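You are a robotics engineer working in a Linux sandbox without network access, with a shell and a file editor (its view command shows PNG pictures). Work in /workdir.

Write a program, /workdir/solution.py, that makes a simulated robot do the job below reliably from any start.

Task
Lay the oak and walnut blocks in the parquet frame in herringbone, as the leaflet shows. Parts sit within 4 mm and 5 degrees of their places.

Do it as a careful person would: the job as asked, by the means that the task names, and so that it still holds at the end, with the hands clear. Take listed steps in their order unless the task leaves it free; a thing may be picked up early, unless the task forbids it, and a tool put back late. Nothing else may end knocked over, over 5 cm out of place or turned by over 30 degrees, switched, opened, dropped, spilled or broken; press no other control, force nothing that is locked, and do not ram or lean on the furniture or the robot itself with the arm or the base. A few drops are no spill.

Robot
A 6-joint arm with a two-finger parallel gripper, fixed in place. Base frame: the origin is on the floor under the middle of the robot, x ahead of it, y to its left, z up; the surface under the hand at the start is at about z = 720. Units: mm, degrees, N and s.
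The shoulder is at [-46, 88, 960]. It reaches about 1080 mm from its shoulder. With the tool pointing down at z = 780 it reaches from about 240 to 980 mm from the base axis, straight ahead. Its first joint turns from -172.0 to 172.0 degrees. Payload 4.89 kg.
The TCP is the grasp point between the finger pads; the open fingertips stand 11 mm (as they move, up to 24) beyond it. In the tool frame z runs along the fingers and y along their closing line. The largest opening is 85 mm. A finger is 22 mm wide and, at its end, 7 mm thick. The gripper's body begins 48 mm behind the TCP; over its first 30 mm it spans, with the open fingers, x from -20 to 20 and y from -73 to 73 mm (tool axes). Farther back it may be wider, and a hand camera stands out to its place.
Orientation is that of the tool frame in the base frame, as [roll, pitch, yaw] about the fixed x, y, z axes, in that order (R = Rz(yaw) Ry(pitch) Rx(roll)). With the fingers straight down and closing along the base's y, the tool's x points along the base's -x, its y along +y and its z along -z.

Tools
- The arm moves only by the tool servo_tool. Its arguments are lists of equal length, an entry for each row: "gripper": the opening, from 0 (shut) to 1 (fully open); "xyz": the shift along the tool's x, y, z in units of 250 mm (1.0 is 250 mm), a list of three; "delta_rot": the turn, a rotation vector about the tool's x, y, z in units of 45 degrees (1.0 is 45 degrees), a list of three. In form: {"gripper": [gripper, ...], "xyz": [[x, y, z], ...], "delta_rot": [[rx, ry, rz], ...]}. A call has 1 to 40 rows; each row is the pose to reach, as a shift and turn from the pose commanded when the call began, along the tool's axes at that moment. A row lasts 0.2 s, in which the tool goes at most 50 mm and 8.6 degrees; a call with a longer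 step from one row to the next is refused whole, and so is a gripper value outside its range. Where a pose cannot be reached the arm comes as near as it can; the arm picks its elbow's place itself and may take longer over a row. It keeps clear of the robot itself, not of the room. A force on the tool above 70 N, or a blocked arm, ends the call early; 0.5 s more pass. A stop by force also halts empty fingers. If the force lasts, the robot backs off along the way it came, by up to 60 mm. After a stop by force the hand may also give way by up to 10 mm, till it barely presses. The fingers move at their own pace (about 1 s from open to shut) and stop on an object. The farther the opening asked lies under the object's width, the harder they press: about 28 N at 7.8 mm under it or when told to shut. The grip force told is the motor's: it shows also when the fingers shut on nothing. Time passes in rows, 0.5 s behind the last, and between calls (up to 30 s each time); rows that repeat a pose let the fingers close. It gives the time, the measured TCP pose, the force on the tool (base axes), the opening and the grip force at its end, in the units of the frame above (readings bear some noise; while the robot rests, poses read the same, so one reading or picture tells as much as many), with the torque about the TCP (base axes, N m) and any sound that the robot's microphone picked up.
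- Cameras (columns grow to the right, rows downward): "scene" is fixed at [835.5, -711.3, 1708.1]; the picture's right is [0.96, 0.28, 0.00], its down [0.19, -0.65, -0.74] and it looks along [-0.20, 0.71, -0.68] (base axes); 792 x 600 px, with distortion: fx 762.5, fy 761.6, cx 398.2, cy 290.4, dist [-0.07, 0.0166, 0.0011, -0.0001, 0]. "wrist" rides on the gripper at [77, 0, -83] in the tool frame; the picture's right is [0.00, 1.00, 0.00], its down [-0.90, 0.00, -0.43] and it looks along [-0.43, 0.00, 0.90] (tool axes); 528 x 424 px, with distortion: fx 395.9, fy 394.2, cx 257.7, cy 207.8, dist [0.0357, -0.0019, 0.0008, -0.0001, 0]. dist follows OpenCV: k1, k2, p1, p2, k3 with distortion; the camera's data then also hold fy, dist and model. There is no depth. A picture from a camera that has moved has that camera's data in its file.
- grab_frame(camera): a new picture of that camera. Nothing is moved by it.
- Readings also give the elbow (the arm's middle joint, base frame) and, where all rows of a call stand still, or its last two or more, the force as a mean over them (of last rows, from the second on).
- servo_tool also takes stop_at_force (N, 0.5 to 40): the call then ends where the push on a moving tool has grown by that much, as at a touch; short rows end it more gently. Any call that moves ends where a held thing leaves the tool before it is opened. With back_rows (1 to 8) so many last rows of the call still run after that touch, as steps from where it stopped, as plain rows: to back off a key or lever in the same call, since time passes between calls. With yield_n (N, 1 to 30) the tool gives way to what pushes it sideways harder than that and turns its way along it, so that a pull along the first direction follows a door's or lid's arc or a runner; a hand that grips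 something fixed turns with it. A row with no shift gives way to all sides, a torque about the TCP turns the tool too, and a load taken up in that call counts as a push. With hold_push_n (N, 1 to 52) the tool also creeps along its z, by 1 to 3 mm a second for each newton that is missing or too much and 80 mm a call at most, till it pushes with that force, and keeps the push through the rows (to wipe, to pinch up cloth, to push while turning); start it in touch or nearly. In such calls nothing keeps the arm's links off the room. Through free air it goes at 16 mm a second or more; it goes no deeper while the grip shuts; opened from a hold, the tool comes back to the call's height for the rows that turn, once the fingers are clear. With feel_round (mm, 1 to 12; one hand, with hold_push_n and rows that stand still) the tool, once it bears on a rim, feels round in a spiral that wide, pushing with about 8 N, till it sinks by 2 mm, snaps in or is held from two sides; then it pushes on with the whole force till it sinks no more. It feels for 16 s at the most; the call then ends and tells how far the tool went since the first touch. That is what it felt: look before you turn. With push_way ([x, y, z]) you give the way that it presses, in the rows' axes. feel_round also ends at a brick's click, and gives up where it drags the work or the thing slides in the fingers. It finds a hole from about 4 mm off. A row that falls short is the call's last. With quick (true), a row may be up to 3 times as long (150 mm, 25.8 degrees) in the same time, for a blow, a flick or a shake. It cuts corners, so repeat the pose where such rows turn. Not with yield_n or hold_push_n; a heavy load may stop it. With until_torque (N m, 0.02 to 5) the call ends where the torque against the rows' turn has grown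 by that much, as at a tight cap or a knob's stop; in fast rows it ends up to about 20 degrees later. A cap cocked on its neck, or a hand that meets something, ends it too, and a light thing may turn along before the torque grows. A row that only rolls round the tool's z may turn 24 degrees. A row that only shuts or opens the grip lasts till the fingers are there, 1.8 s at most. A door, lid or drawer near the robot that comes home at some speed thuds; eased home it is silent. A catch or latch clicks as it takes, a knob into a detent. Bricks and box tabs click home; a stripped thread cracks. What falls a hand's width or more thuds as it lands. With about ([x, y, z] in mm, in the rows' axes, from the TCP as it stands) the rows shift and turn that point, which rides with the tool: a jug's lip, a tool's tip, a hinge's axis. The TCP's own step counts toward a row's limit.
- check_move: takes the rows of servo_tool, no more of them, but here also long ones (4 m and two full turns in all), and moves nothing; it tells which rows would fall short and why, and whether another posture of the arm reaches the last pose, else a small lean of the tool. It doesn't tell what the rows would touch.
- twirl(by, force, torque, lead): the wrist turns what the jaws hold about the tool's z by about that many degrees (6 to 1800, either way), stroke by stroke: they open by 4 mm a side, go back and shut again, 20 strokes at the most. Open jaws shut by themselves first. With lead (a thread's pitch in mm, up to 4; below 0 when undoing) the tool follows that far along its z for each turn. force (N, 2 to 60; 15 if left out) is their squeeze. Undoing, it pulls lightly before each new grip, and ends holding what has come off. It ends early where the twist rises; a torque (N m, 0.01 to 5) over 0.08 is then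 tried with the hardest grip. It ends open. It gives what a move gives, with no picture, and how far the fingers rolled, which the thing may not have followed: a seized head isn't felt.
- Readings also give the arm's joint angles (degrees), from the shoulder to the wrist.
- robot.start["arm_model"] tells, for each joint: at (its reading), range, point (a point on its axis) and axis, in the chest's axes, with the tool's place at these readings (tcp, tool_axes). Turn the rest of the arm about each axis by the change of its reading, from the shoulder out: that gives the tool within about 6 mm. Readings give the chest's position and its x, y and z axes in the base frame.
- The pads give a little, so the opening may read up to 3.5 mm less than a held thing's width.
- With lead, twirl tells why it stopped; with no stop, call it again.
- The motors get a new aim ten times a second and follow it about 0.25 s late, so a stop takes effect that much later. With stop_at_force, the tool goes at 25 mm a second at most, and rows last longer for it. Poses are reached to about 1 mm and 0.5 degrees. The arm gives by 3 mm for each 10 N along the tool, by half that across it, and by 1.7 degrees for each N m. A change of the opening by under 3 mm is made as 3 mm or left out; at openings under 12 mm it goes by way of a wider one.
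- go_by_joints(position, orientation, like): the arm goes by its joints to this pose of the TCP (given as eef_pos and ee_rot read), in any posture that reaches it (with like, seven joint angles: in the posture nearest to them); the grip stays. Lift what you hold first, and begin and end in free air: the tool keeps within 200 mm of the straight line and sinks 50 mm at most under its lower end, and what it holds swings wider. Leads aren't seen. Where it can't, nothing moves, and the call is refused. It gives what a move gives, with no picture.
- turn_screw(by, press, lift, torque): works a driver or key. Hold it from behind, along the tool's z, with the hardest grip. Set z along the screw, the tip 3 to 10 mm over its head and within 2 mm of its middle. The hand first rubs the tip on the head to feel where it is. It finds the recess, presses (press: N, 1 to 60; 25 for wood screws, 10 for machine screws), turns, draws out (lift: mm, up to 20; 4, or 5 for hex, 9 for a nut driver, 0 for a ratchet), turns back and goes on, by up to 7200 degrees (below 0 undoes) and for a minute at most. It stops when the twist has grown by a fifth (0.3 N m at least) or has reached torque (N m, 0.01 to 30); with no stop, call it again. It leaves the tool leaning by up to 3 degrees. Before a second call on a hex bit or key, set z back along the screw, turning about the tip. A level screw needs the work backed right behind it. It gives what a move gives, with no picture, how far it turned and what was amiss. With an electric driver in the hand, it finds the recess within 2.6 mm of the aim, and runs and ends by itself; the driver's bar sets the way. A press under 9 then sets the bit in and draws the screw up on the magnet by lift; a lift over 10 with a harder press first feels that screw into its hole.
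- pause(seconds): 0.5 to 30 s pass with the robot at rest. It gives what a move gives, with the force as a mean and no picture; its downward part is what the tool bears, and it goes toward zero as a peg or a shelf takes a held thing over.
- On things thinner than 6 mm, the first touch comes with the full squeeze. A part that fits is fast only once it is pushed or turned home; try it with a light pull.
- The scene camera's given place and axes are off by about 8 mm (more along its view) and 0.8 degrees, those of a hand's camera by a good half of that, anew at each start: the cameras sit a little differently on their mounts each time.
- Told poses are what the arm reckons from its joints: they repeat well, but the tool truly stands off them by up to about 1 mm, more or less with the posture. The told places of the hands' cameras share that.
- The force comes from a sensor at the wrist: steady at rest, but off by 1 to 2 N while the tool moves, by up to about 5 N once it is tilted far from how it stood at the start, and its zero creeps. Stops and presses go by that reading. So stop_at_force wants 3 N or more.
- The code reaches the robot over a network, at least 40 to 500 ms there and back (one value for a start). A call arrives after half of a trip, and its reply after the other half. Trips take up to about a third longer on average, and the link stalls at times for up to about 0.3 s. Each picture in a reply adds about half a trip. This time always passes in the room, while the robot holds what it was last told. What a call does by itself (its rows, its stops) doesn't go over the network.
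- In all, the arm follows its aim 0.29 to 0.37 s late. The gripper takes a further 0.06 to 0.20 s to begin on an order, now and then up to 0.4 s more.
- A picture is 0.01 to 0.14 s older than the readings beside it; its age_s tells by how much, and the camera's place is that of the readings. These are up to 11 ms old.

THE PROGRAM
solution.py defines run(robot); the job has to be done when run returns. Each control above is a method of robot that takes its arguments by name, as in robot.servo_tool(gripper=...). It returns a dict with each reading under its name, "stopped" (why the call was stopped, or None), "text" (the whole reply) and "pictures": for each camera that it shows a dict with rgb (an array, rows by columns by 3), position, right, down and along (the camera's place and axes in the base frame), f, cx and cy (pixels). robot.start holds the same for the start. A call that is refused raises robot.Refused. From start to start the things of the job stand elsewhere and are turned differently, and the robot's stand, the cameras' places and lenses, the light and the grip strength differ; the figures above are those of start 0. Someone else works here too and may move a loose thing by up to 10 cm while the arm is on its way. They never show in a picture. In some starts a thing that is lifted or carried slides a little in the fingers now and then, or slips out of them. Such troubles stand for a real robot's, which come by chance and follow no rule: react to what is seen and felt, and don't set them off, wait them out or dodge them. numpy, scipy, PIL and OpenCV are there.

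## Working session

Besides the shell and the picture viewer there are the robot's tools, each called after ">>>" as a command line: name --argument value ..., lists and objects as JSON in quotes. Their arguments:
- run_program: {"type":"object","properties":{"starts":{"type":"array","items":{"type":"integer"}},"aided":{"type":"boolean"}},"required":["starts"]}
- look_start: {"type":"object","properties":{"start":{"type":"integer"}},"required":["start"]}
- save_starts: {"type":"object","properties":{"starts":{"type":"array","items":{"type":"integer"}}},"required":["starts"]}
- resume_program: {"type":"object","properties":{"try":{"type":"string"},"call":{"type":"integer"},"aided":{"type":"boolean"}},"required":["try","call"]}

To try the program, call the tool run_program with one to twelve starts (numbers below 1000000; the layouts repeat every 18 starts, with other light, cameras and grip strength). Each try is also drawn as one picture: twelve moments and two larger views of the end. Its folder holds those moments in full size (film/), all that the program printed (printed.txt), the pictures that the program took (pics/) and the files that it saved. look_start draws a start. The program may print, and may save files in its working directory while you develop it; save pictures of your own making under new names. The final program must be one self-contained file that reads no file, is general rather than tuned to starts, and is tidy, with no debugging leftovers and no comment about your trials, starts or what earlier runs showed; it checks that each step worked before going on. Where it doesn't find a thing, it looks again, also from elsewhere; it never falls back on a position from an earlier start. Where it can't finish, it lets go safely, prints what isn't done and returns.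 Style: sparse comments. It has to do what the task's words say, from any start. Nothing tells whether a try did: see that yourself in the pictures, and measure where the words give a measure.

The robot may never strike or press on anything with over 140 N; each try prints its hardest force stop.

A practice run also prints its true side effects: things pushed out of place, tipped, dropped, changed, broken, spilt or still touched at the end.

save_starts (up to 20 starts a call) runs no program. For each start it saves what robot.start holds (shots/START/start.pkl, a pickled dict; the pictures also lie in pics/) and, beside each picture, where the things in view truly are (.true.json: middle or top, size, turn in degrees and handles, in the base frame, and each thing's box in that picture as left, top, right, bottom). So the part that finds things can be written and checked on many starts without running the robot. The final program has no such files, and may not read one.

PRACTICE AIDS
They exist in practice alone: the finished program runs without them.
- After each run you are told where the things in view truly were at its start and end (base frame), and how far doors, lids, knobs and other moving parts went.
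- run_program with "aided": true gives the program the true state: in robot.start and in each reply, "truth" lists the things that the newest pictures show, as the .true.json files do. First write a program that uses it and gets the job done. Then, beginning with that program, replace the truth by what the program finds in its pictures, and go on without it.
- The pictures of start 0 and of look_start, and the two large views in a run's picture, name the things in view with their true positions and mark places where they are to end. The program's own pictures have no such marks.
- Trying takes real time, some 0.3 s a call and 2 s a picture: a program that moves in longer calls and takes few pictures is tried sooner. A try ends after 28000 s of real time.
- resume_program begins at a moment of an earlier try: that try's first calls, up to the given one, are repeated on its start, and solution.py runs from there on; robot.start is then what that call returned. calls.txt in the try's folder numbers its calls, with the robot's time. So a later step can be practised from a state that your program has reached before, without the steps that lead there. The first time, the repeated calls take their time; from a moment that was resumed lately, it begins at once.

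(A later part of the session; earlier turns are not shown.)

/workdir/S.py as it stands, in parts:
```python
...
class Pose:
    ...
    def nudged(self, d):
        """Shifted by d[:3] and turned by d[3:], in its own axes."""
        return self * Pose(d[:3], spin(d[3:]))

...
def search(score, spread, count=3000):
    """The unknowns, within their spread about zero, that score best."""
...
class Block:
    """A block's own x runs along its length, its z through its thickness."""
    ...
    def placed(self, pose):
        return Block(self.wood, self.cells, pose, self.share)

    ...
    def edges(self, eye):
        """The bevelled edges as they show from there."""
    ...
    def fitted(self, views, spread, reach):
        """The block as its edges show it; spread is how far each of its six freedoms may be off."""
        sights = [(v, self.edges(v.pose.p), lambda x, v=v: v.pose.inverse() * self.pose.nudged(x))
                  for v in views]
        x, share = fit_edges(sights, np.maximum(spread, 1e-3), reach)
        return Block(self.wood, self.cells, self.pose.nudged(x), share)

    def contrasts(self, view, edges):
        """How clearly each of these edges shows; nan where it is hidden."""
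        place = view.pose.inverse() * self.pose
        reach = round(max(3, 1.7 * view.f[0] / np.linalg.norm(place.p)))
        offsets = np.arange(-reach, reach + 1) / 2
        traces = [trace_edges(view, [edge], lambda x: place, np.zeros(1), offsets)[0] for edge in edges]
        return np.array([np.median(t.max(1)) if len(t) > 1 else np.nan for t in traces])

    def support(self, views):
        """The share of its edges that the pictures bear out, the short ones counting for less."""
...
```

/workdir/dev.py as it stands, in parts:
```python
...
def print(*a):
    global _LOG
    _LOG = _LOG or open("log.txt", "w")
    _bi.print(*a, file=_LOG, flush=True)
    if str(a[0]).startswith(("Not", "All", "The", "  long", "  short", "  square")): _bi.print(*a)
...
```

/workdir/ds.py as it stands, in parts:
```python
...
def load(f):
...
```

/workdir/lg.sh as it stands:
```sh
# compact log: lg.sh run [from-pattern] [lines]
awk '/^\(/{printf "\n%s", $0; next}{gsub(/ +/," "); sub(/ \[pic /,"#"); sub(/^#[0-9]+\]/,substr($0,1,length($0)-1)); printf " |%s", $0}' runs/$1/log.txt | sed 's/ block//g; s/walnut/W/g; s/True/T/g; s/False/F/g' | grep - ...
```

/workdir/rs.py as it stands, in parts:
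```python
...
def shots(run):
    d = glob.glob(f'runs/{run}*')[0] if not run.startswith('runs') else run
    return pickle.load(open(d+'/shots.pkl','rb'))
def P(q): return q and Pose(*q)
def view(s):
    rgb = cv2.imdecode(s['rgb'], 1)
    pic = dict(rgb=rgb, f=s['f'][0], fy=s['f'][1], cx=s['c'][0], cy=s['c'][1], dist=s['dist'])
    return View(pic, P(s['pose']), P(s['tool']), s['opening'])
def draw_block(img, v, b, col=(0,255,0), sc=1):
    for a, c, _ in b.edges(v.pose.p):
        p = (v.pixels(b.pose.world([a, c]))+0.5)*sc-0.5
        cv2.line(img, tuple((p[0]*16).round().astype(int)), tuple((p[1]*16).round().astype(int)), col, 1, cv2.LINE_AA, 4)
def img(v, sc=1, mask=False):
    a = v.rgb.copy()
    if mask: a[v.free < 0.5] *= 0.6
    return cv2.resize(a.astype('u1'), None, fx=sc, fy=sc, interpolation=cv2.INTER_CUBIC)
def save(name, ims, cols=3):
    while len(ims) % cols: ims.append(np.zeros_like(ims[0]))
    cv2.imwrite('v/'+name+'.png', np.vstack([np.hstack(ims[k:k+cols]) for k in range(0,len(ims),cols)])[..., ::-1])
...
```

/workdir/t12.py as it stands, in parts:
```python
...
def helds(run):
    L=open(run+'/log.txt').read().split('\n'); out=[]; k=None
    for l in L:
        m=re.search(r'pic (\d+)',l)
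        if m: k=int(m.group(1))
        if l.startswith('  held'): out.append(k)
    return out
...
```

View /workdir/v/a.png

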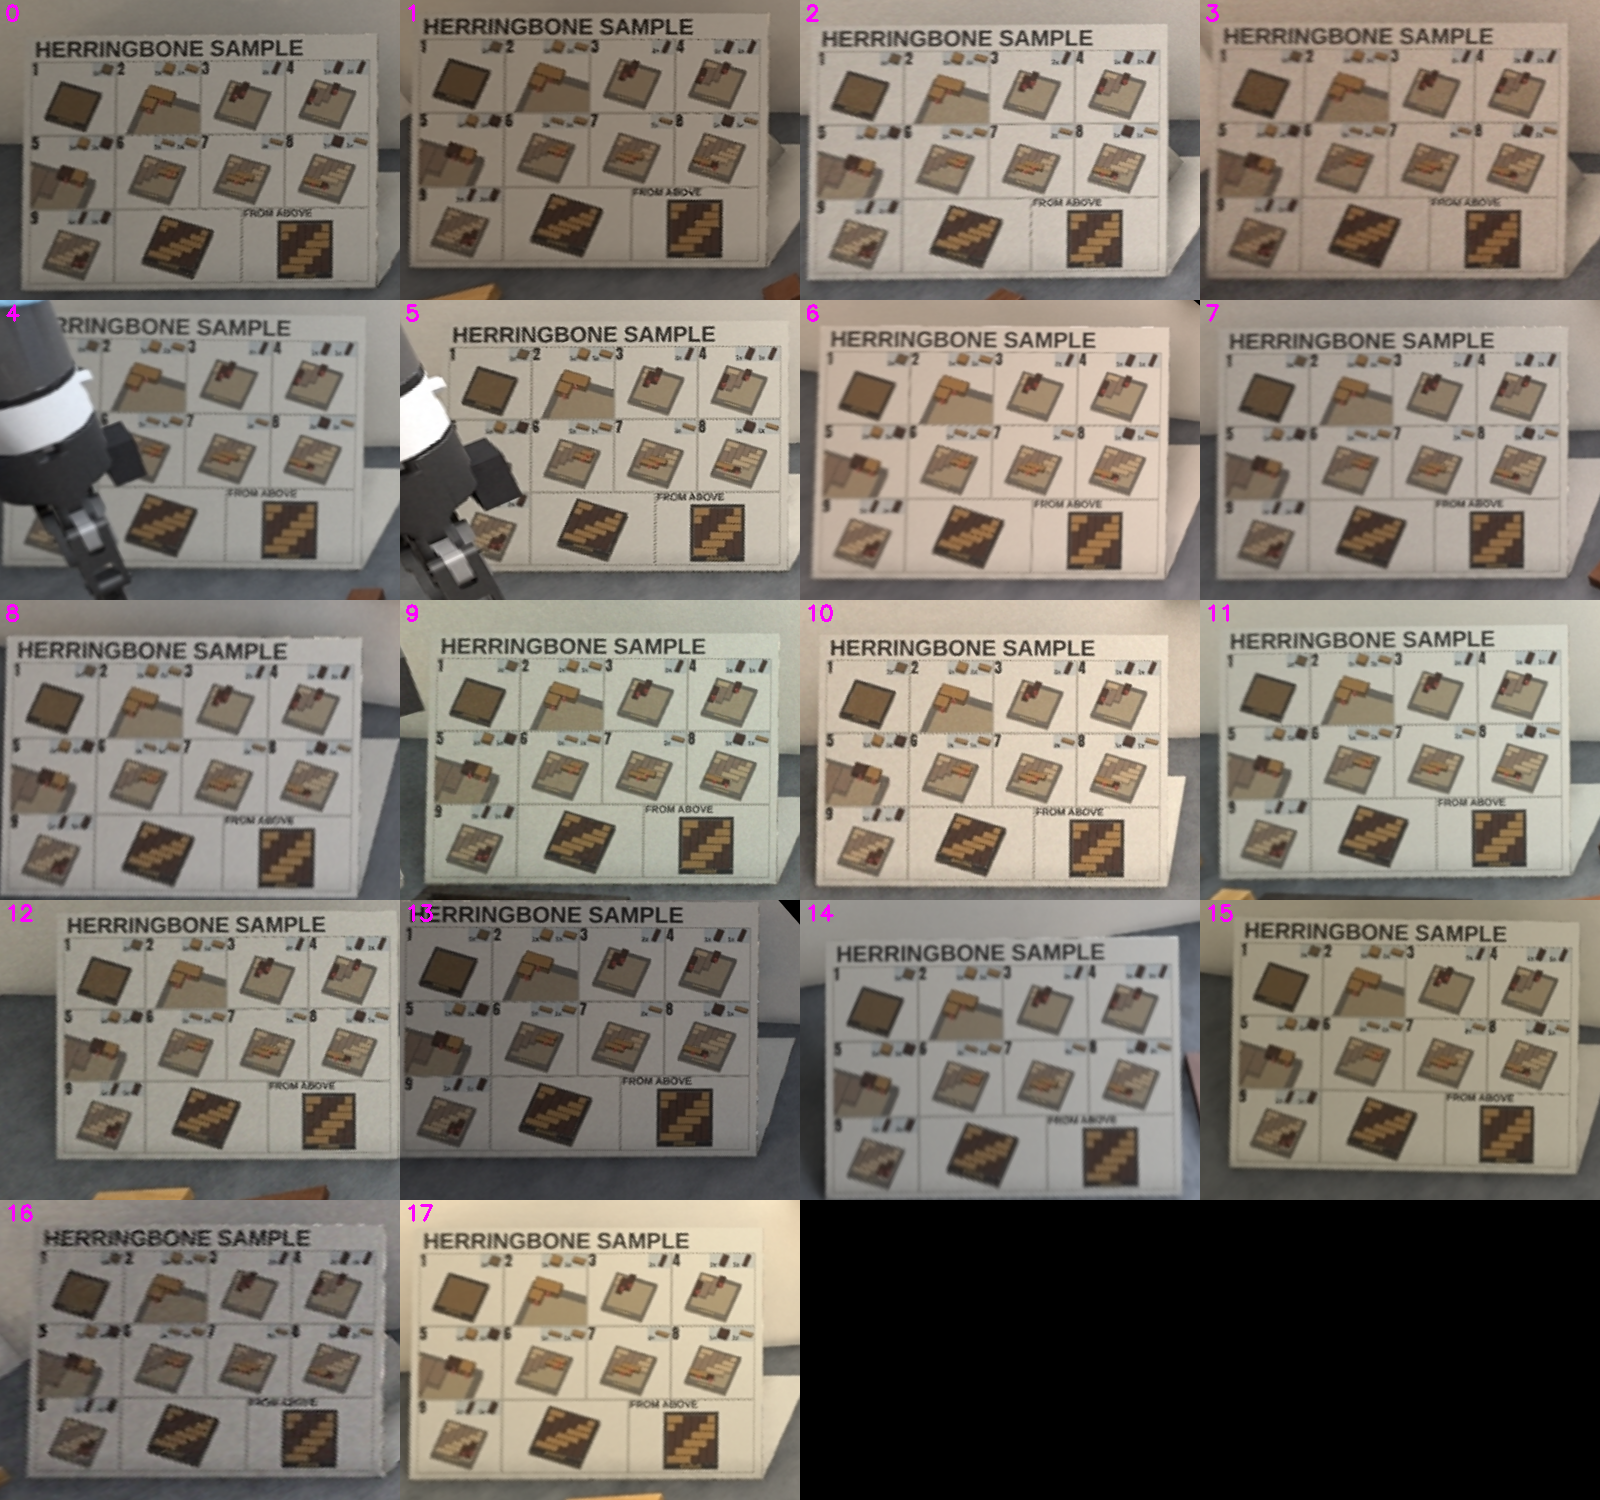

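View /workdir/runs/022_start158/film.png

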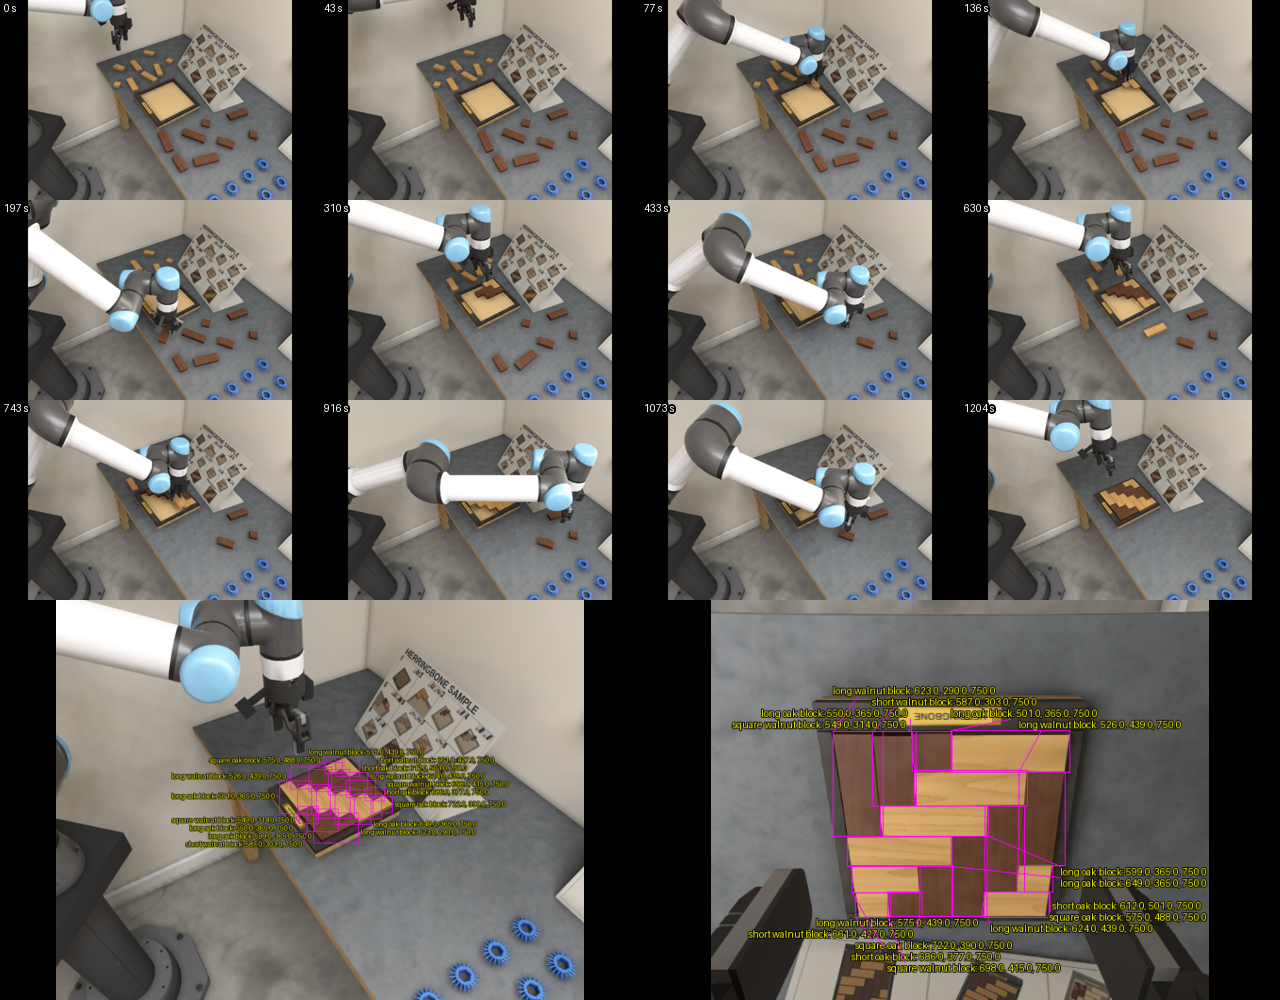

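```bash
cd /workdir && bash lg.sh 022_start158 . 90 330 | grep -vE "^\('[A-Za-z]+', [0-9], [0-9], [0-9]\) [0-9.]+ \|#[0-9]+ \| again [a-z]+ [A-Za-z]+ \[[^]]*\] 0\.9[0-9] [A-Za-z]+ \| grip" | cut -c1-330
```

```text
('oak', 0, 0, 2) 0.0 |#0 | spot [604. 385. 740.] -45 1.07 0.44 |#1 |#2 |#3 |#4 |frame [600.5 387.2 740.5] -45.11 [ 77.3 2.1 -80.9] 0.95 |#5 |#6 |#7 |#8 |#9 |survey 16 [-25. 196. -20.] 0.24 []
('oak', 0, 0, 2) 53.2 |#11 | held [0. 0.1 0.2] [-0. -0.2 -0.2] 0.95 0.95 | hover [-0.9 0. ] -0.04 1.0 | snug F 0.15 0.1 [ 2.1 0.6 -0.9] | snug F 0.15 -0.2 [ 3. -1.5 -0.6] | at [-0.3 -0.3 7.7] | top -0.3 |#12 | frame [ 0.8 -0.2] 0.12 0.89 | laid [ 0.1 -2.7] 0.87 0.99
('oak', 0, 1, 1) 97.8 |#14 | held [ 0. -0.1 0.2] [ 0. -0.2 0. ] 0.97 0.97 | hover [-0.5 -0.7] -0.0 0.92 | snug F 0.15 -0.1 [ 2.7 0.4 -0.3] | snug F 0.15 1.0 [ 1.6 -1.2 0.3] | at [-0.4 0.9 8.1] | top 0.0 |#15 | frame [0.2 0.7] 0.08 0.91 | laid [ 1.4 -3.5] 0.68 0.99
('oak', 0, 1, 1) 131.2 |#16 | frame [-0.2 0.3] -0.0 0.85 | drag T [ 0.7 0.4 -0.1] [ 2. 5. -0.] 0 [0. 0. 0.7] | pressed [ 0.7 0.4 -0.1] [-0.8 -0.7 4.8] | drawn [ 2.9 4.6 -0.2] [-0.4 -3.1 4.4] None | top -0.2 |#17 | frame [-0.3 -0.4] 0.02 0.89 | laid [ 0.5 -0.1] 0.99 0.99
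('W', 1, 1, 3) 164.2 |! dropped long W [641. 151. 813.]
('W', 1, 1, 3) 165.7 |#19 | frame [0.5 0.1] 0.01 0.88 |#20 |#21 |#22 |#23 | again long W [0.1 0.7 0. ] 0.98 W | grip long W [641.7 151. 730.5] T 35.0 F 34.8 [0.6 0.2 0. ]
('W', 1, 1, 3) 189.4 |#24 |#25 |#26 | held [-0.3 0.1 -0.2] [-0. -0.1 -0. ] 0.98 0.98 | underside -0.43 [] | side F 0 |#27 | held [-0.7 -0. 0.1] [-0. -0.3 -0.1] 0.98 0.96 | hover [-0.4 0. ] 0.02 0.84 | snug F 0.15 0.2 [ 0.1 -0. -0.1] | snug T 0.15 -0.2 [ 0.7 -0.4 -1.2] | at [-0.5 -0.1 7.5] | top -0.1 |#28 | frame [-0.1 -0.2] -0.1
('W', 2, 0, 3) 244.3 |#30 |#31 |#32 | held [-0.2 0.1 0.3] [-0. -0.4 -0.1] 0.95 0.96 | underside -0.47 [] | side F 0 |#33 | held [-0.6 -0.1 -0. ] [ 0. -0.5 0.1] 0.98 0.98 | hover [ 0.2 -0.2] 0.22 0.86 | snug F 0.15 0.4 [ 1.5 -0.6 -1.1] | snug T 0.15 -0.0 [ 0.3 -0.7 -1.3] | at [-0.3 -0. 8.1] | top -0.1 |#34 | frame [-0.2 1. ] -0.2
('W', 0, 2, 3) 298.8 |#36 |#37 |! dropped long W [825. 102. 823.]
('W', 0, 2, 3) 307.5 |#38 | frame [0. 0.] 0.07 0.9 |#39 |#40 |#41 |#42 | again long W [-0.4 -0.4 -0. ] 0.98 W | grip long W [824.8 100.6 730.5] T 35.0 F 34.8 [-0.3 -0.1 0.4]
('W', 0, 2, 3) 334.3 |#43 |#44 |#45 | held [ 0.2 0.1 -0. ] [ 0. -0.1 -0.3] 0.98 0.98 | underside -0.63 [] | side F 0 |#46 | held [ 0. -0.1 -0.1] [ 0. -0. -0.] 0.98 0.98 | hover [-0.1 0. ] -0.01 0.9 | snug T 0.15 -0.1 [ 0.6 0.4 -0.7] | snug F 0.15 -0.2 [ 0.6 -0.9 -0.9] | at [0.1 0.1 6.7] | top -0.1 |#47 | frame [ 0.3 -0.3] -0.02 
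('W', 3, 0, 2) 390.0 |#49 | held [-0.2 0. 0. ] [ 0. -0.1 -0. ] 0.84 0.87 | hover [-0.7 -0.2] -0.01 0.93 | snug F 0.15 0.3 [ 2.4 0.3 -1.4] | snug F 0.15 0.2 [ 2.1 -2.8 -0.8] | at [-0.3 0.3 9.2] | top -0.1 |#50 | frame [0.3 0.5] 0.03 0.85 | laid [-1.1 -0.1] 0.98 0.98
('W', 4, 0, 1) 432.6 |#52 | held SLID [ 0.4 -0.2 -0.8] [-0. -3.7 0.1] 0.77 0.97 | hover [-0.1 -0.3] -0.05 1.0 | snug F 0.15 0.1 [-0.3 0.6 -0.3] | snug F 0.15 0.3 [-0.5 -1.5 -0.5] | at [0.1 0.4 7.9] | top -0.2 |#53 | frame [0.3 0.4] 0.01 0.86 | laid [-0.9 -1.1] 0.99 0.99
('oak', 5, 0, 1) 474.2 |#55 | held [-0.2 0. 0.3] [-0. -0.3 0. ] 0.97 0.97 | hover [ 1.1 -0.4] -0.0 0.66 | snug F 0.15 0.9 [-0.6 0.4 -0.7] | snug T 0.15 -0.2 [-0.4 -1. -0.2] | at [-1.3 -0.1 7.8] | top -0.1 |#56 | frame [-0.9 -0. ] 0.03 0.84 | laid [-0.5 -1.4] 0.84 0.84
('oak', 4, 1, 2) 518.1 |#58 | held [-0.3 0.1 0.3] [-0. -0.5 -0. ] 0.98 0.98 | hover [-0.6 0.6] 0.03 0.94 | snug F 0.15 0.6 [ 1.4 -1. 0.2] | snug T 0.15 -0.1 [-0.5 -0.9 0.2] | at [-0.5 -0.2 8.8] | top -0.1 |#59 | frame [ 0.6 -0.7] -0.05 0.82 | laid [ 0.4 -1.4] 0.99 0.99
('oak', 3, 2, 3) 565.8 |#61 | held SLID [-6.7 0.5 2.4] [-0. -4.6 0.5] 0.82 0.98 | hover [-1.2 1. ] -0.02 1.0 | put down [756. 234. 740.] -5
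('oak', 3, 2, 3) 584.5 |#62 | frame [ 1.3 -0.8] -0.03 0.83 |#63 |#64 |#65 |#66 | again long oak [-0.6 0. 0. ] 0.98 oak | grip long oak [761. 237.4 730.5] T 35.0 F 34.8 [0.2 0.2 0. ]
('oak', 3, 2, 3) 609.0 |#67 | held SLID [-8.1 0.6 2.8] [-0. -5.4 1. ] 0.83 0.98 | hover [-1. 0.8] 0.07 0.95 | put down [756. 233. 740.] -5
('oak', 3, 2, 3) 627.7 |#68 | frame [ 0.9 -0.6] -0.05 0.82 |#69 |#70 |#71 |#72 | again long oak [-0.3 -0.5 0. ] 0.98 oak | grip long oak [762.6 237.7 730.5] T 35.0 F 34.8 [ 0.3 0.6 -0.1]
('oak', 3, 2, 3) 652.0 |#73 | held SLID [-7.3 0.6 2.7] [-0. -4.5 0.8] 0.83 0.98 | hover [-0.8 0.6] 0.02 1.0 | put down [756. 233. 740.] -5
('oak', 3, 2, 3) 670.4 |#74 | frame [ 0.4 -0.7] -0.05 0.82 |#75 |#76 |#77 |#78 | again long oak [-0.3 -0.2 0. ] 0.98 oak | grip long oak [761.8 237.7 730.5] T 35.0 F 34.8 [-0. 0.1 0.1]
('oak', 3, 2, 3) 694.8 |#79 | held SLID [-7.4 0.5 2.7] [-0. -4.5 0.5] 0.82 0.98 | hover [-1. 0.6] 0.12 1.0 | put down [756. 234. 740.] -4
('oak', 3, 2, 3) 713.2 |#80 | frame [ 1.7 -0.7] -0.14 0.82 |#81 |#82 |#83 |#84 | again long oak [-0.5 -0. 0. ] 0.98 oak | grip long oak [761.3 237.6 730.5] T 35.0 F 34.8 [-0.1 0.1 0.3]
('oak', 3, 2, 3) 736.6 |#85 | held [ 0.3 0.1 -0. ] [-0. 0.1 -0.2] 0.87 0.98 | hover [-1.2 1. ] 0.08 0.95 | snug F 0.15 0.4 [ 1.1 -0.9 -0.9] | snug T 0.15 -0.2 [ 0.3 -0.8 -0.3] | at [-0.5 -0.2 7.7] | top -0.3 |#86 | frame [ 0.5 -0.7] -0.03 0.84 | laid [-0. -0.9] 0.98 0.98
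('oak', 2, 3, 3) 781.0 |#88 | held SLID [-7.6 0.6 2.4] [-0. -4.3 0.6] 0.84 0.98 | hover [-0. 0.6] -0.1 1.0 | snug F 0.15 1.1 [ 0.8 -0.4 -0.9] | snug T 0.15 -0.1 [ 0.1 -2.1 -0.7] | at [-1. -0.1 10.8] | top -0.2 |#89 | frame [ 0.2 -0.6] 0.1 0.86 | laid [ 5.7 -1.3] 0.82 0.98
('oak', 1, 4, 3) 827.5 |#91 | held [ 0.3 0.2 -1.1] [ 0. 0.4 -0.1] 0.88 0.98 | hover [ 0.3 -0.2] -0.27 1.0 | snug F 0.15 0.6 [ 0.4 0. -1. ] | snug F 0.15 1.0 [ 1.3 -2.1 -0.5] | at [-1.1 1. 6.2] | top -0.1 |#92 | frame [-0.2 0.2] 0.32 0.86 | laid [-0.1 -0.3] 0.98 0.98
('oak', 0, 5, 3) 874.9 |#94 | held [-0. 0.2 0.2] [-0. 0. 0.1] 0.72 0.76 | hover [ 0.2 -0.1] -0.08 0.88 | snug F 0.15 1.0 [-0.1 -1.2 -1.1] | snug F 0.15 0.6 [ 0.2 -1.2 -1.1] | at [-0.6 1.1 8.9] | top -0.4 |#95 | frame [-0.3 -0.1] 0.03 0.82 | laid [ 0.6 -0.3] 0.98 0.98
('W', 3, 5, 1) 912.8 |#96 | again square W [0.1 0. 0. ] 0.98 W | drag T [-0.3 -0.2 0.2] [-96. -26. 0.] 30 [-0.3 -0.1 -0.3] | pressed [ 0.4 -0. -0. ] [-1.8 -0.8 2.5] | drawn [-95.6 -25.4 -2.5] [ 0. 0.3 -1.2] None
('W', 3, 5, 1) 931.3 |#97 | frame [-0. 0.1] 0.05 0.82 |#98 |#99 |#100 |#101 | again square W [-0.7 -0.1 0. ] 0.98 W | drag T [-0.2 -0.2 0.1] [-49. 13. 0.] 12 [ 0. -0.1 0.2] | pressed [-0.2 -0.2 0.1] [-0.5 -0.5 2.6] | drawn [-48. 12.2 0. ] [ 1.9 -2.1 4.8] None
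('W', 3, 5, 1) 962.2 |#102 | frame [0.1 0. ] -0.07 0.82 |#103 |#104 |#105 |#106 | again square W [-0.3 -0.1 0. ] 0.98 W | drag T [ 0.3 -0.1 0.1] [-13. 8. 0.] 12 [-0.1 -0.6 0.2] | pressed [ 0.2 -0.1 0. ] [-0.8 -0.4 2.6] | drawn [-12.2 7.1 0. ] [ 2. -1.4 4.1] None
('W', 3, 5, 1) 992.0 |#107 | frame [0.4 0.3] 0.03 0.83 |#108 |#109 |#110 |#111 | again square W [-0.1 0.4 0. ] 0.98 W | grip square W [929.5 272.9 730.5] T 35.0 F 34.8 [0.2 0.3 0.3]
('W', 3, 5, 1) 1017.3 |#112 | held [0.5 0.1 0.2] [ 0. -0.3 -0.1] 0.97 0.97 | hover [-0.3 -0.6] -0.05 1.0 | snug F 0.15 0.8 [ 0.1 -0.7 -0.8] | snug F 0.15 0.3 [ 2.1 -1.3 -0.9] | at [-0.2 0.9 7.3] | top -0.3 |#113 | frame [0.2 0.1] -0.02 0.82 | laid [-1.9 -1. ] 0.94 0.98
('W', 4, 4, 2) 1051.5 |#114 | again short W [0. 0. 0.] 0.0 oak
('W', 4, 4, 2) 1055.0 |#115 | frame [-0.3 0.5] 0.14 0.82 |#116 |#117 |#118 |#119 | again short W [ 0.3 -0.2 0. ] 0.98 W | grip short W [815.4 221.9 730.5] T 35.0 F 34.8 [ 0.2 0. -0.1]
('W', 4, 4, 2) 1078.7 |#120 | held [-0.2 0. 0.1] [ 0. -0.6 0.1] 0.98 0.98 | hover [-0. -0.8] -0.1 0.91 | snug F 0.15 0.5 [-0.2 -0.2 -1.6] | snug F 0.15 0.6 [ 2.1 -2.8 -0.9] | at [-0.4 1.1 8.1] | top -0.3 |#121 | frame [0.2 0.5] -0.02 0.83 | laid [ 0.5 -0.3] 0.98 0.98
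('W', 5, 3, 3) 1111.5 |#122 | again long W [-0.3 0.4 0. ] 0.99 W | drag T [-0.4 0.8 -0.1] [-26. -44. 0.] 24 [-0.9 -0.1 -1.1] | pressed [-0.4 0.7 -0.1] [-1.8 -0.4 1.9] | drawn [-25.3 -44.3 -0.2] [0.6 1.5 2. ] None
('W', 5, 3, 3) 1129.3 |#123 | frame [ 0.1 -0.2] 0.04 0.8 |#124 |#125 |#126 |#127 | again long W [-1.1 -0.3 0. ] 0.98 W | grip long W [933.6 335.1 730.5] T 35.0 F 34.8 [0.3 0.1 0.7]
('W', 5, 3, 3) 1158.1 |#128 |#129 |#130 | held [0.6 0.1 0.3] [-0. -0.1 -0.1] 0.98 0.98 | underside -0.71 [] | side F 0 |#131 | held [-0.7 -0.1 -0.1] [-0. -0.3 0.1] 0.98 0.98 | hover [0.1 0.3] -0.01 1.0 | snug F 0.15 0.7 [ 0.3 -0.8 -1.2] | snug T 0.15 -0.2 [-0.4 -2.1 -0.8] | at [-0.7 0.1 7.3] | top -0.2 |#132 | frame [-0. -0.2] -
```

```bash
cd /workdir && cat > t23.py <<'E'
from rs import *
import sys
S=shots(sys.argv[1]); ims=[]
for i in map(int,sys.argv[2:]):
    s=S[i]; v=view(s); a=img(v,2)
    b=img(v,2)
    if s['held']:
        h=Block(s['held'][0],s['held'][1],v.tool*P(s['held'][2]))
        still = h.fitted([v], [0.6, 0.6, 0.3, 0.2, 0.3, 0.6], 5)
        sl = max((h.placed(h.pose.nudged([x, 0, 0, 0, pitch, 0])).fitted([v], [4, 0.6, 3, 0.2, 4, 0.6], 16) for x in (0, -6, 6, -14, 14) for pitch in (0, -8, 8)), key=lambda b: b.support([v]))
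        print(i, still.contrasts(v,still.edges(v.pose.p)).round(2), sl.contrasts(v,sl.edges(v.pose.p)).round(2), [(e[0].round(),e[1].round()) for e in still.edges(v.pose.p)])
        draw_block(b,v,still,(0,255,0),2); draw_block(b,v,sl,(255,0,255),2)
    ims+= [a[:,200:850],b[:,200:850]]
save('a',ims,4 if len(ims)>2 else 2)
E
python3 t23.py 022_start158 61 88
```

```text
61 [0.27 0.35 0.32 0.03 0.24 0.34 0.26] [0.24 0.36 0.32 0.11] [(array([-51.,  17.,   8.]), array([51., 17.,  8.])), (array([-51., -17.,   8.]), array([ 51., -17.,   8.])), (array([ 51., -16.,  10.]), array([51., 16., 10.])), (array([-52., -16.,   9.]), array([-52.,  16.,   9.])), (array([-52., -16.,  -8.]), array([-52.,  16.,  -8.])), (array([-51.,  17.,  -8.]), array([-51.,  17.,   8.])), (array([-51., -17.,  -8.]), array([-51., -17.,   8.]))]
88 [0.13 0.52 0.31 0.04 0.25 0.34 0.26] [0.31 0.52 0.3  0.2 ] [(array([-51.,  17.,   8.]), array([51., 17.,  8.])), (array([-51., -17.,   8.]), array([ 51., -17.,   8.])), (array([ 51., -16.,  10.]), array([51., 16., 10.])), (array([-52., -16.,   9.]), array([-52.,  16.,   9.])), (array([-52., -16.,  -8.]), array([-52.,  16.,  -8.])), (array([-51.,  17.,  -8.]), array([-51.,  17.,   8.])), (array([-51., -17.,  -8.]), array([-51., -17.,   8.]))]
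```

View /workdir/v/a.png

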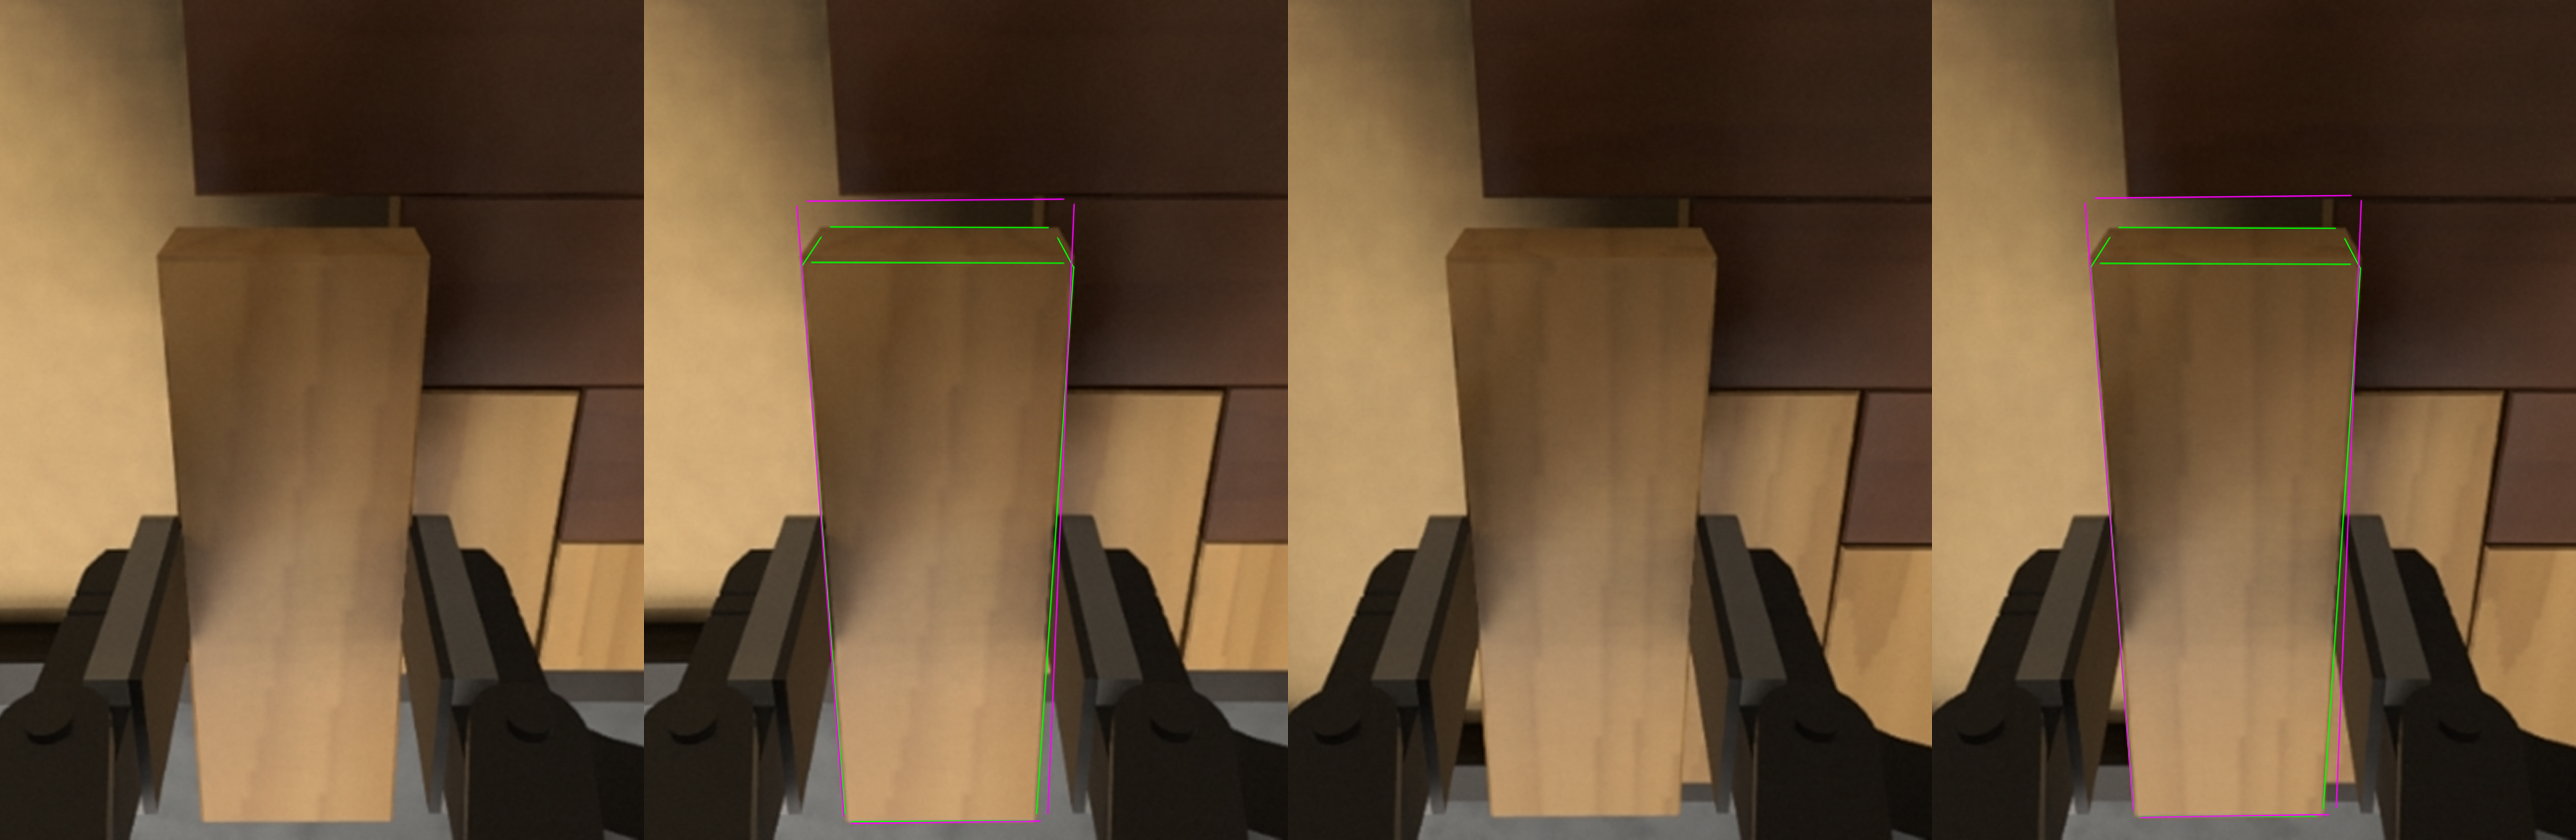

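```bash
cd /workdir; cat > t24.py <<'E'
from rs import *
import re,sys
# all see_held pictures
cases=[]
for d in sorted(glob.glob('runs/02[0-2]_*')+glob.glob('runs/01[1367]_*')):
    try: L=open(d+'/log.txt').read().split('\n')
    except Exception: continue
    pic=None; n=0
    for k,l in enumerate(L):
        m=re.search(r'\[pic (\d+)\]',l)
        if m: pic=int(m.group(1))
        if l.startswith('  held'):
            cases.append((d,pic,'SLID' in l,l.strip())); n+=1
pickle.dump(cases,open('held_cases.pkl','wb'))
print(len(cases),sum(c[2] for c in cases))
for c in cases:
    if c[2]: print(c[0][5:],c[1],re.sub(' +',' ',c[3][10:]))
E
python3 t24.py
```

```text
846 27
011_start11 29 [ 0.7 0. -0.7] [ 0. -3.1 -0.2] 0.84 0.97
011_start11 54 [ 0.4 0.1 -0.5] [ 0. -4.1 -0.2] 0.84 0.97
011_start12 18 [ 0. 0.5 -2.5] [-0. 0.1 -0.2] 0.82 0.98
011_start2 50 [-7.2 -0.2 2.9] [ 0. -5.3 -0.5] 0.85 0.98
013_start13 109 [ 0.1 -0. -3.2] [-0. 0.1 0. ] 0.82 0.98
013_start14 62 [-0.4 0.1 0.1] [-0. -3.8 0.1] 0.7 0.97
013_start14 80 [-0.3 0.1 -3.2] [-0. 3.5 -0. ] 0.78 0.98
016_start7 161 [ 1.1 0.4 -1.7] [ 0. -0.4 -0. ] 0.84 0.97
017_start112 28 [-0.5 0.6 1.6] [0. 2.4 0.3] 0.82 0.97
017_start112 98 [-0.7 0.5 2. ] [0. 2.9 0.4] 0.84 0.98
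020_start104 233 [-0.8 0.3 1.7] [0. 2.7 0.4] 0.83 0.98
020_start131 50 [-3.2 0. 3.1] [ 0. -4.9 -0.1] 0.43 0.97
021_start114 20 [ 0.3 -0.3 -3.7] [-0. 0. -0.1] 0.82 0.98
021_start145 29 [ 0.6 -0.1 -1. ] [-0. -4.4 0.1] 0.77 0.95
021_start146 47 [-0.2 -0. -4.9] [-0. -1.1 0.3] 0.82 0.98
021_start146 92 [-6.4 0.4 2.5] [ 0. -4.1 0.6] 0.85 0.98
022_start152 61 [-3.7 -0.2 1.5] [ 0. -2.4 -0.3] 0.69 0.84
022_start155 53 [ 0.1 -0.1 -3.4] [ 0. -0.2 0.2] 0.74 0.9
022_start158 52 [ 0.4 -0.2 -0.8] [-0. -3.7 0.1] 0.77 0.97
022_start158 61 [-6.7 0.5 2.4] [-0. -4.6 0.5] 0.82 0.98
022_start158 67 [-8.1 0.6 2.8] [-0. -5.4 1. ] 0.83 0.98
022_start158 73 [-7.3 0.6 2.7] [-0. -4.5 0.8] 0.83 0.98
022_start158 79 [-7.4 0.5 2.7] [-0. -4.5 0.5] 0.82 0.98
022_start158 88 [-7.6 0.6 2.4] [-0. -4.3 0.6] 0.84 0.98
022_start159 44 [-0.7 0.5 1.7] [ 0. -2.8 0.4] 0.84 0.98
022_start163 49 [-6.5 0.3 3. ] [-0. -5.2 0.7] 0.85 0.98
022_start163 55 [-6.3 0.3 2.9] [-0. -4.5 0.7] 0.83 0.98
```

```bash
cd /workdir && cat > t25.py <<'E'
from rs import *
import sys
cases=[c for c in pickle.load(open('held_cases.pkl','rb')) if c[2]]
skip={('022_start158',k) for k in (67,73,79,88,61)}|{('022_start163',55)}
ims=[]; cache={}
for d,i,_,l in cases:
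    if (d[5:],i) in skip: continue
    if d not in cache: cache={d:shots(d)}
    s=cache[d][i]; v=view(s); b=img(v,1.5)
    h=Block(s['held'][0],s['held'][1],v.tool*P(s['held'][2]))
    still = h.fitted([v], [0.6, 0.6, 0.3, 0.2, 0.3, 0.6], 5)
    sl = max((h.placed(h.pose.nudged([x, 0, 0, 0, pitch, 0])).fitted([v], [4, 0.6, 3, 0.2, 4, 0.6], 16) for x in (0, -6, 6, -14, 14) for pitch in (0, -8, 8)), key=lambda b: b.support([v]))
    b=np.clip(255*(b/255.)**0.7,0,255).astype('u1'); a=b.copy()
    draw_block(b,v,still,(0,255,0),1.5); draw_block(b,v,sl,(255,0,255),1.5)
    o=np.hstack([a[100:,270:400],b[100:,400:530]]).copy()
    cv2.putText(o,f'{d[5:]} {i}',(5,20),0,0.6,(255,255,0),2); ims.append(o)
    print(d[5:],i,still.contrasts(v,still.edges(v.pose.p)).round(2), sl.contrasts(v,sl.edges(v.pose.p)).round(2))
save('a',ims,7)
E
python3 t25.py
```

```text
011_start11 29 [ nan  nan 0.23 0.06 0.41 0.22 0.56] [ nan  nan 0.23 0.09 0.41 0.22 0.59]
011_start11 54 [ nan  nan 0.37 0.06 0.38 0.21 0.84] [ nan  nan 0.35 0.15 0.39 0.21 0.83]
011_start12 18 [0.18 0.56 0.03 0.2  0.39 0.21 0.57] [0.19 0.58 0.15 0.2  0.38 0.18 0.63]
011_start2 50 [0.14 0.35 1.08 0.04 0.37 0.36 0.26] [0.15 0.34 1.09 0.25]
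013_start13 109 [0.44 0.28 0.02 0.2  0.33 0.14 0.25] [0.38 0.28 0.43 0.21 0.35 0.11 0.26]
013_start14 62 [ nan  nan 0.2  0.02 0.22 0.79 0.35] [ nan  nan 0.21 0.19 0.21 0.79 0.35]
013_start14 80 [0.21 0.42  nan 0.02 0.23 0.2  0.33] [0.2  0.43  nan 0.15 0.21 0.17 0.3 ]
016_start7 161 [0.3  0.34 0.67 0.04 0.28 0.29 0.28] [0.3  0.35 0.68 0.16 0.14 0.07 0.11]
017_start112 28 [0.32 0.3  0.43 0.02 0.31 0.32 0.4 ] [0.27 0.27 0.42 0.09 0.33 0.3  0.39]
017_start112 98 [0.49 0.59 0.25 0.04 0.62 0.88 0.76] [0.36 0.47 0.25 0.25 0.65 0.73 0.64]
020_start104 233 [0.46 0.49 0.72 0.03 0.49 0.52 0.65] [0.42 0.26 0.67 0.11 0.52 0.45 0.56]
020_start131 50 [ nan  nan 0.7  0.02 0.03 0.61 0.17] [ nan  nan 0.68 0.1  0.25 0.83 0.17]
021_start114 20 [0.35 0.48 0.02 0.37 0.37 0.48 0.61] [0.39 0.51 0.37 0.37 0.39 0.43 0.6 ]
021_start145 29 [ nan  nan 0.37 0.05 0.37 0.2  0.48] [ nan  nan 0.37 0.08 0.37 0.14 0.49]
021_start146 47 [0.15 0.47 0.02 0.16 0.23 0.28 0.49] [0.33 0.61 0.38 0.19 0.24 0.23 0.59]
021_start146 92 [0.19 0.48 0.28 0.04 0.33 0.36 0.24] [0.21 0.47 0.29 0.22]
022_start152 61 [0.2  0.31 0.04 0.04 0.69 0.29 0.43] [0.21 0.36 0.04 0.65 0.12 0.12 0.15]
022_start155 53 [0.32 0.46 0.01 0.06 0.37 0.37 0.7 ] [0.32 0.51 0.55 0.06 0.38 0.33 0.76]
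022_start158 52 [ nan  nan 0.29 0.05 0.46 0.28 0.61] [ nan  nan 0.29 0.12 0.46 0.27 0.62]
022_start159 44 [0.13 0.37  nan 0.05 0.27 0.36 0.23] [0.13 0.37  nan 0.09 0.26 0.35 0.26]
022_start163 49 [0.12 0.34 0.83 0.04 0.26 0.28 0.18] [0.29 0.34 0.86 0.25]
```

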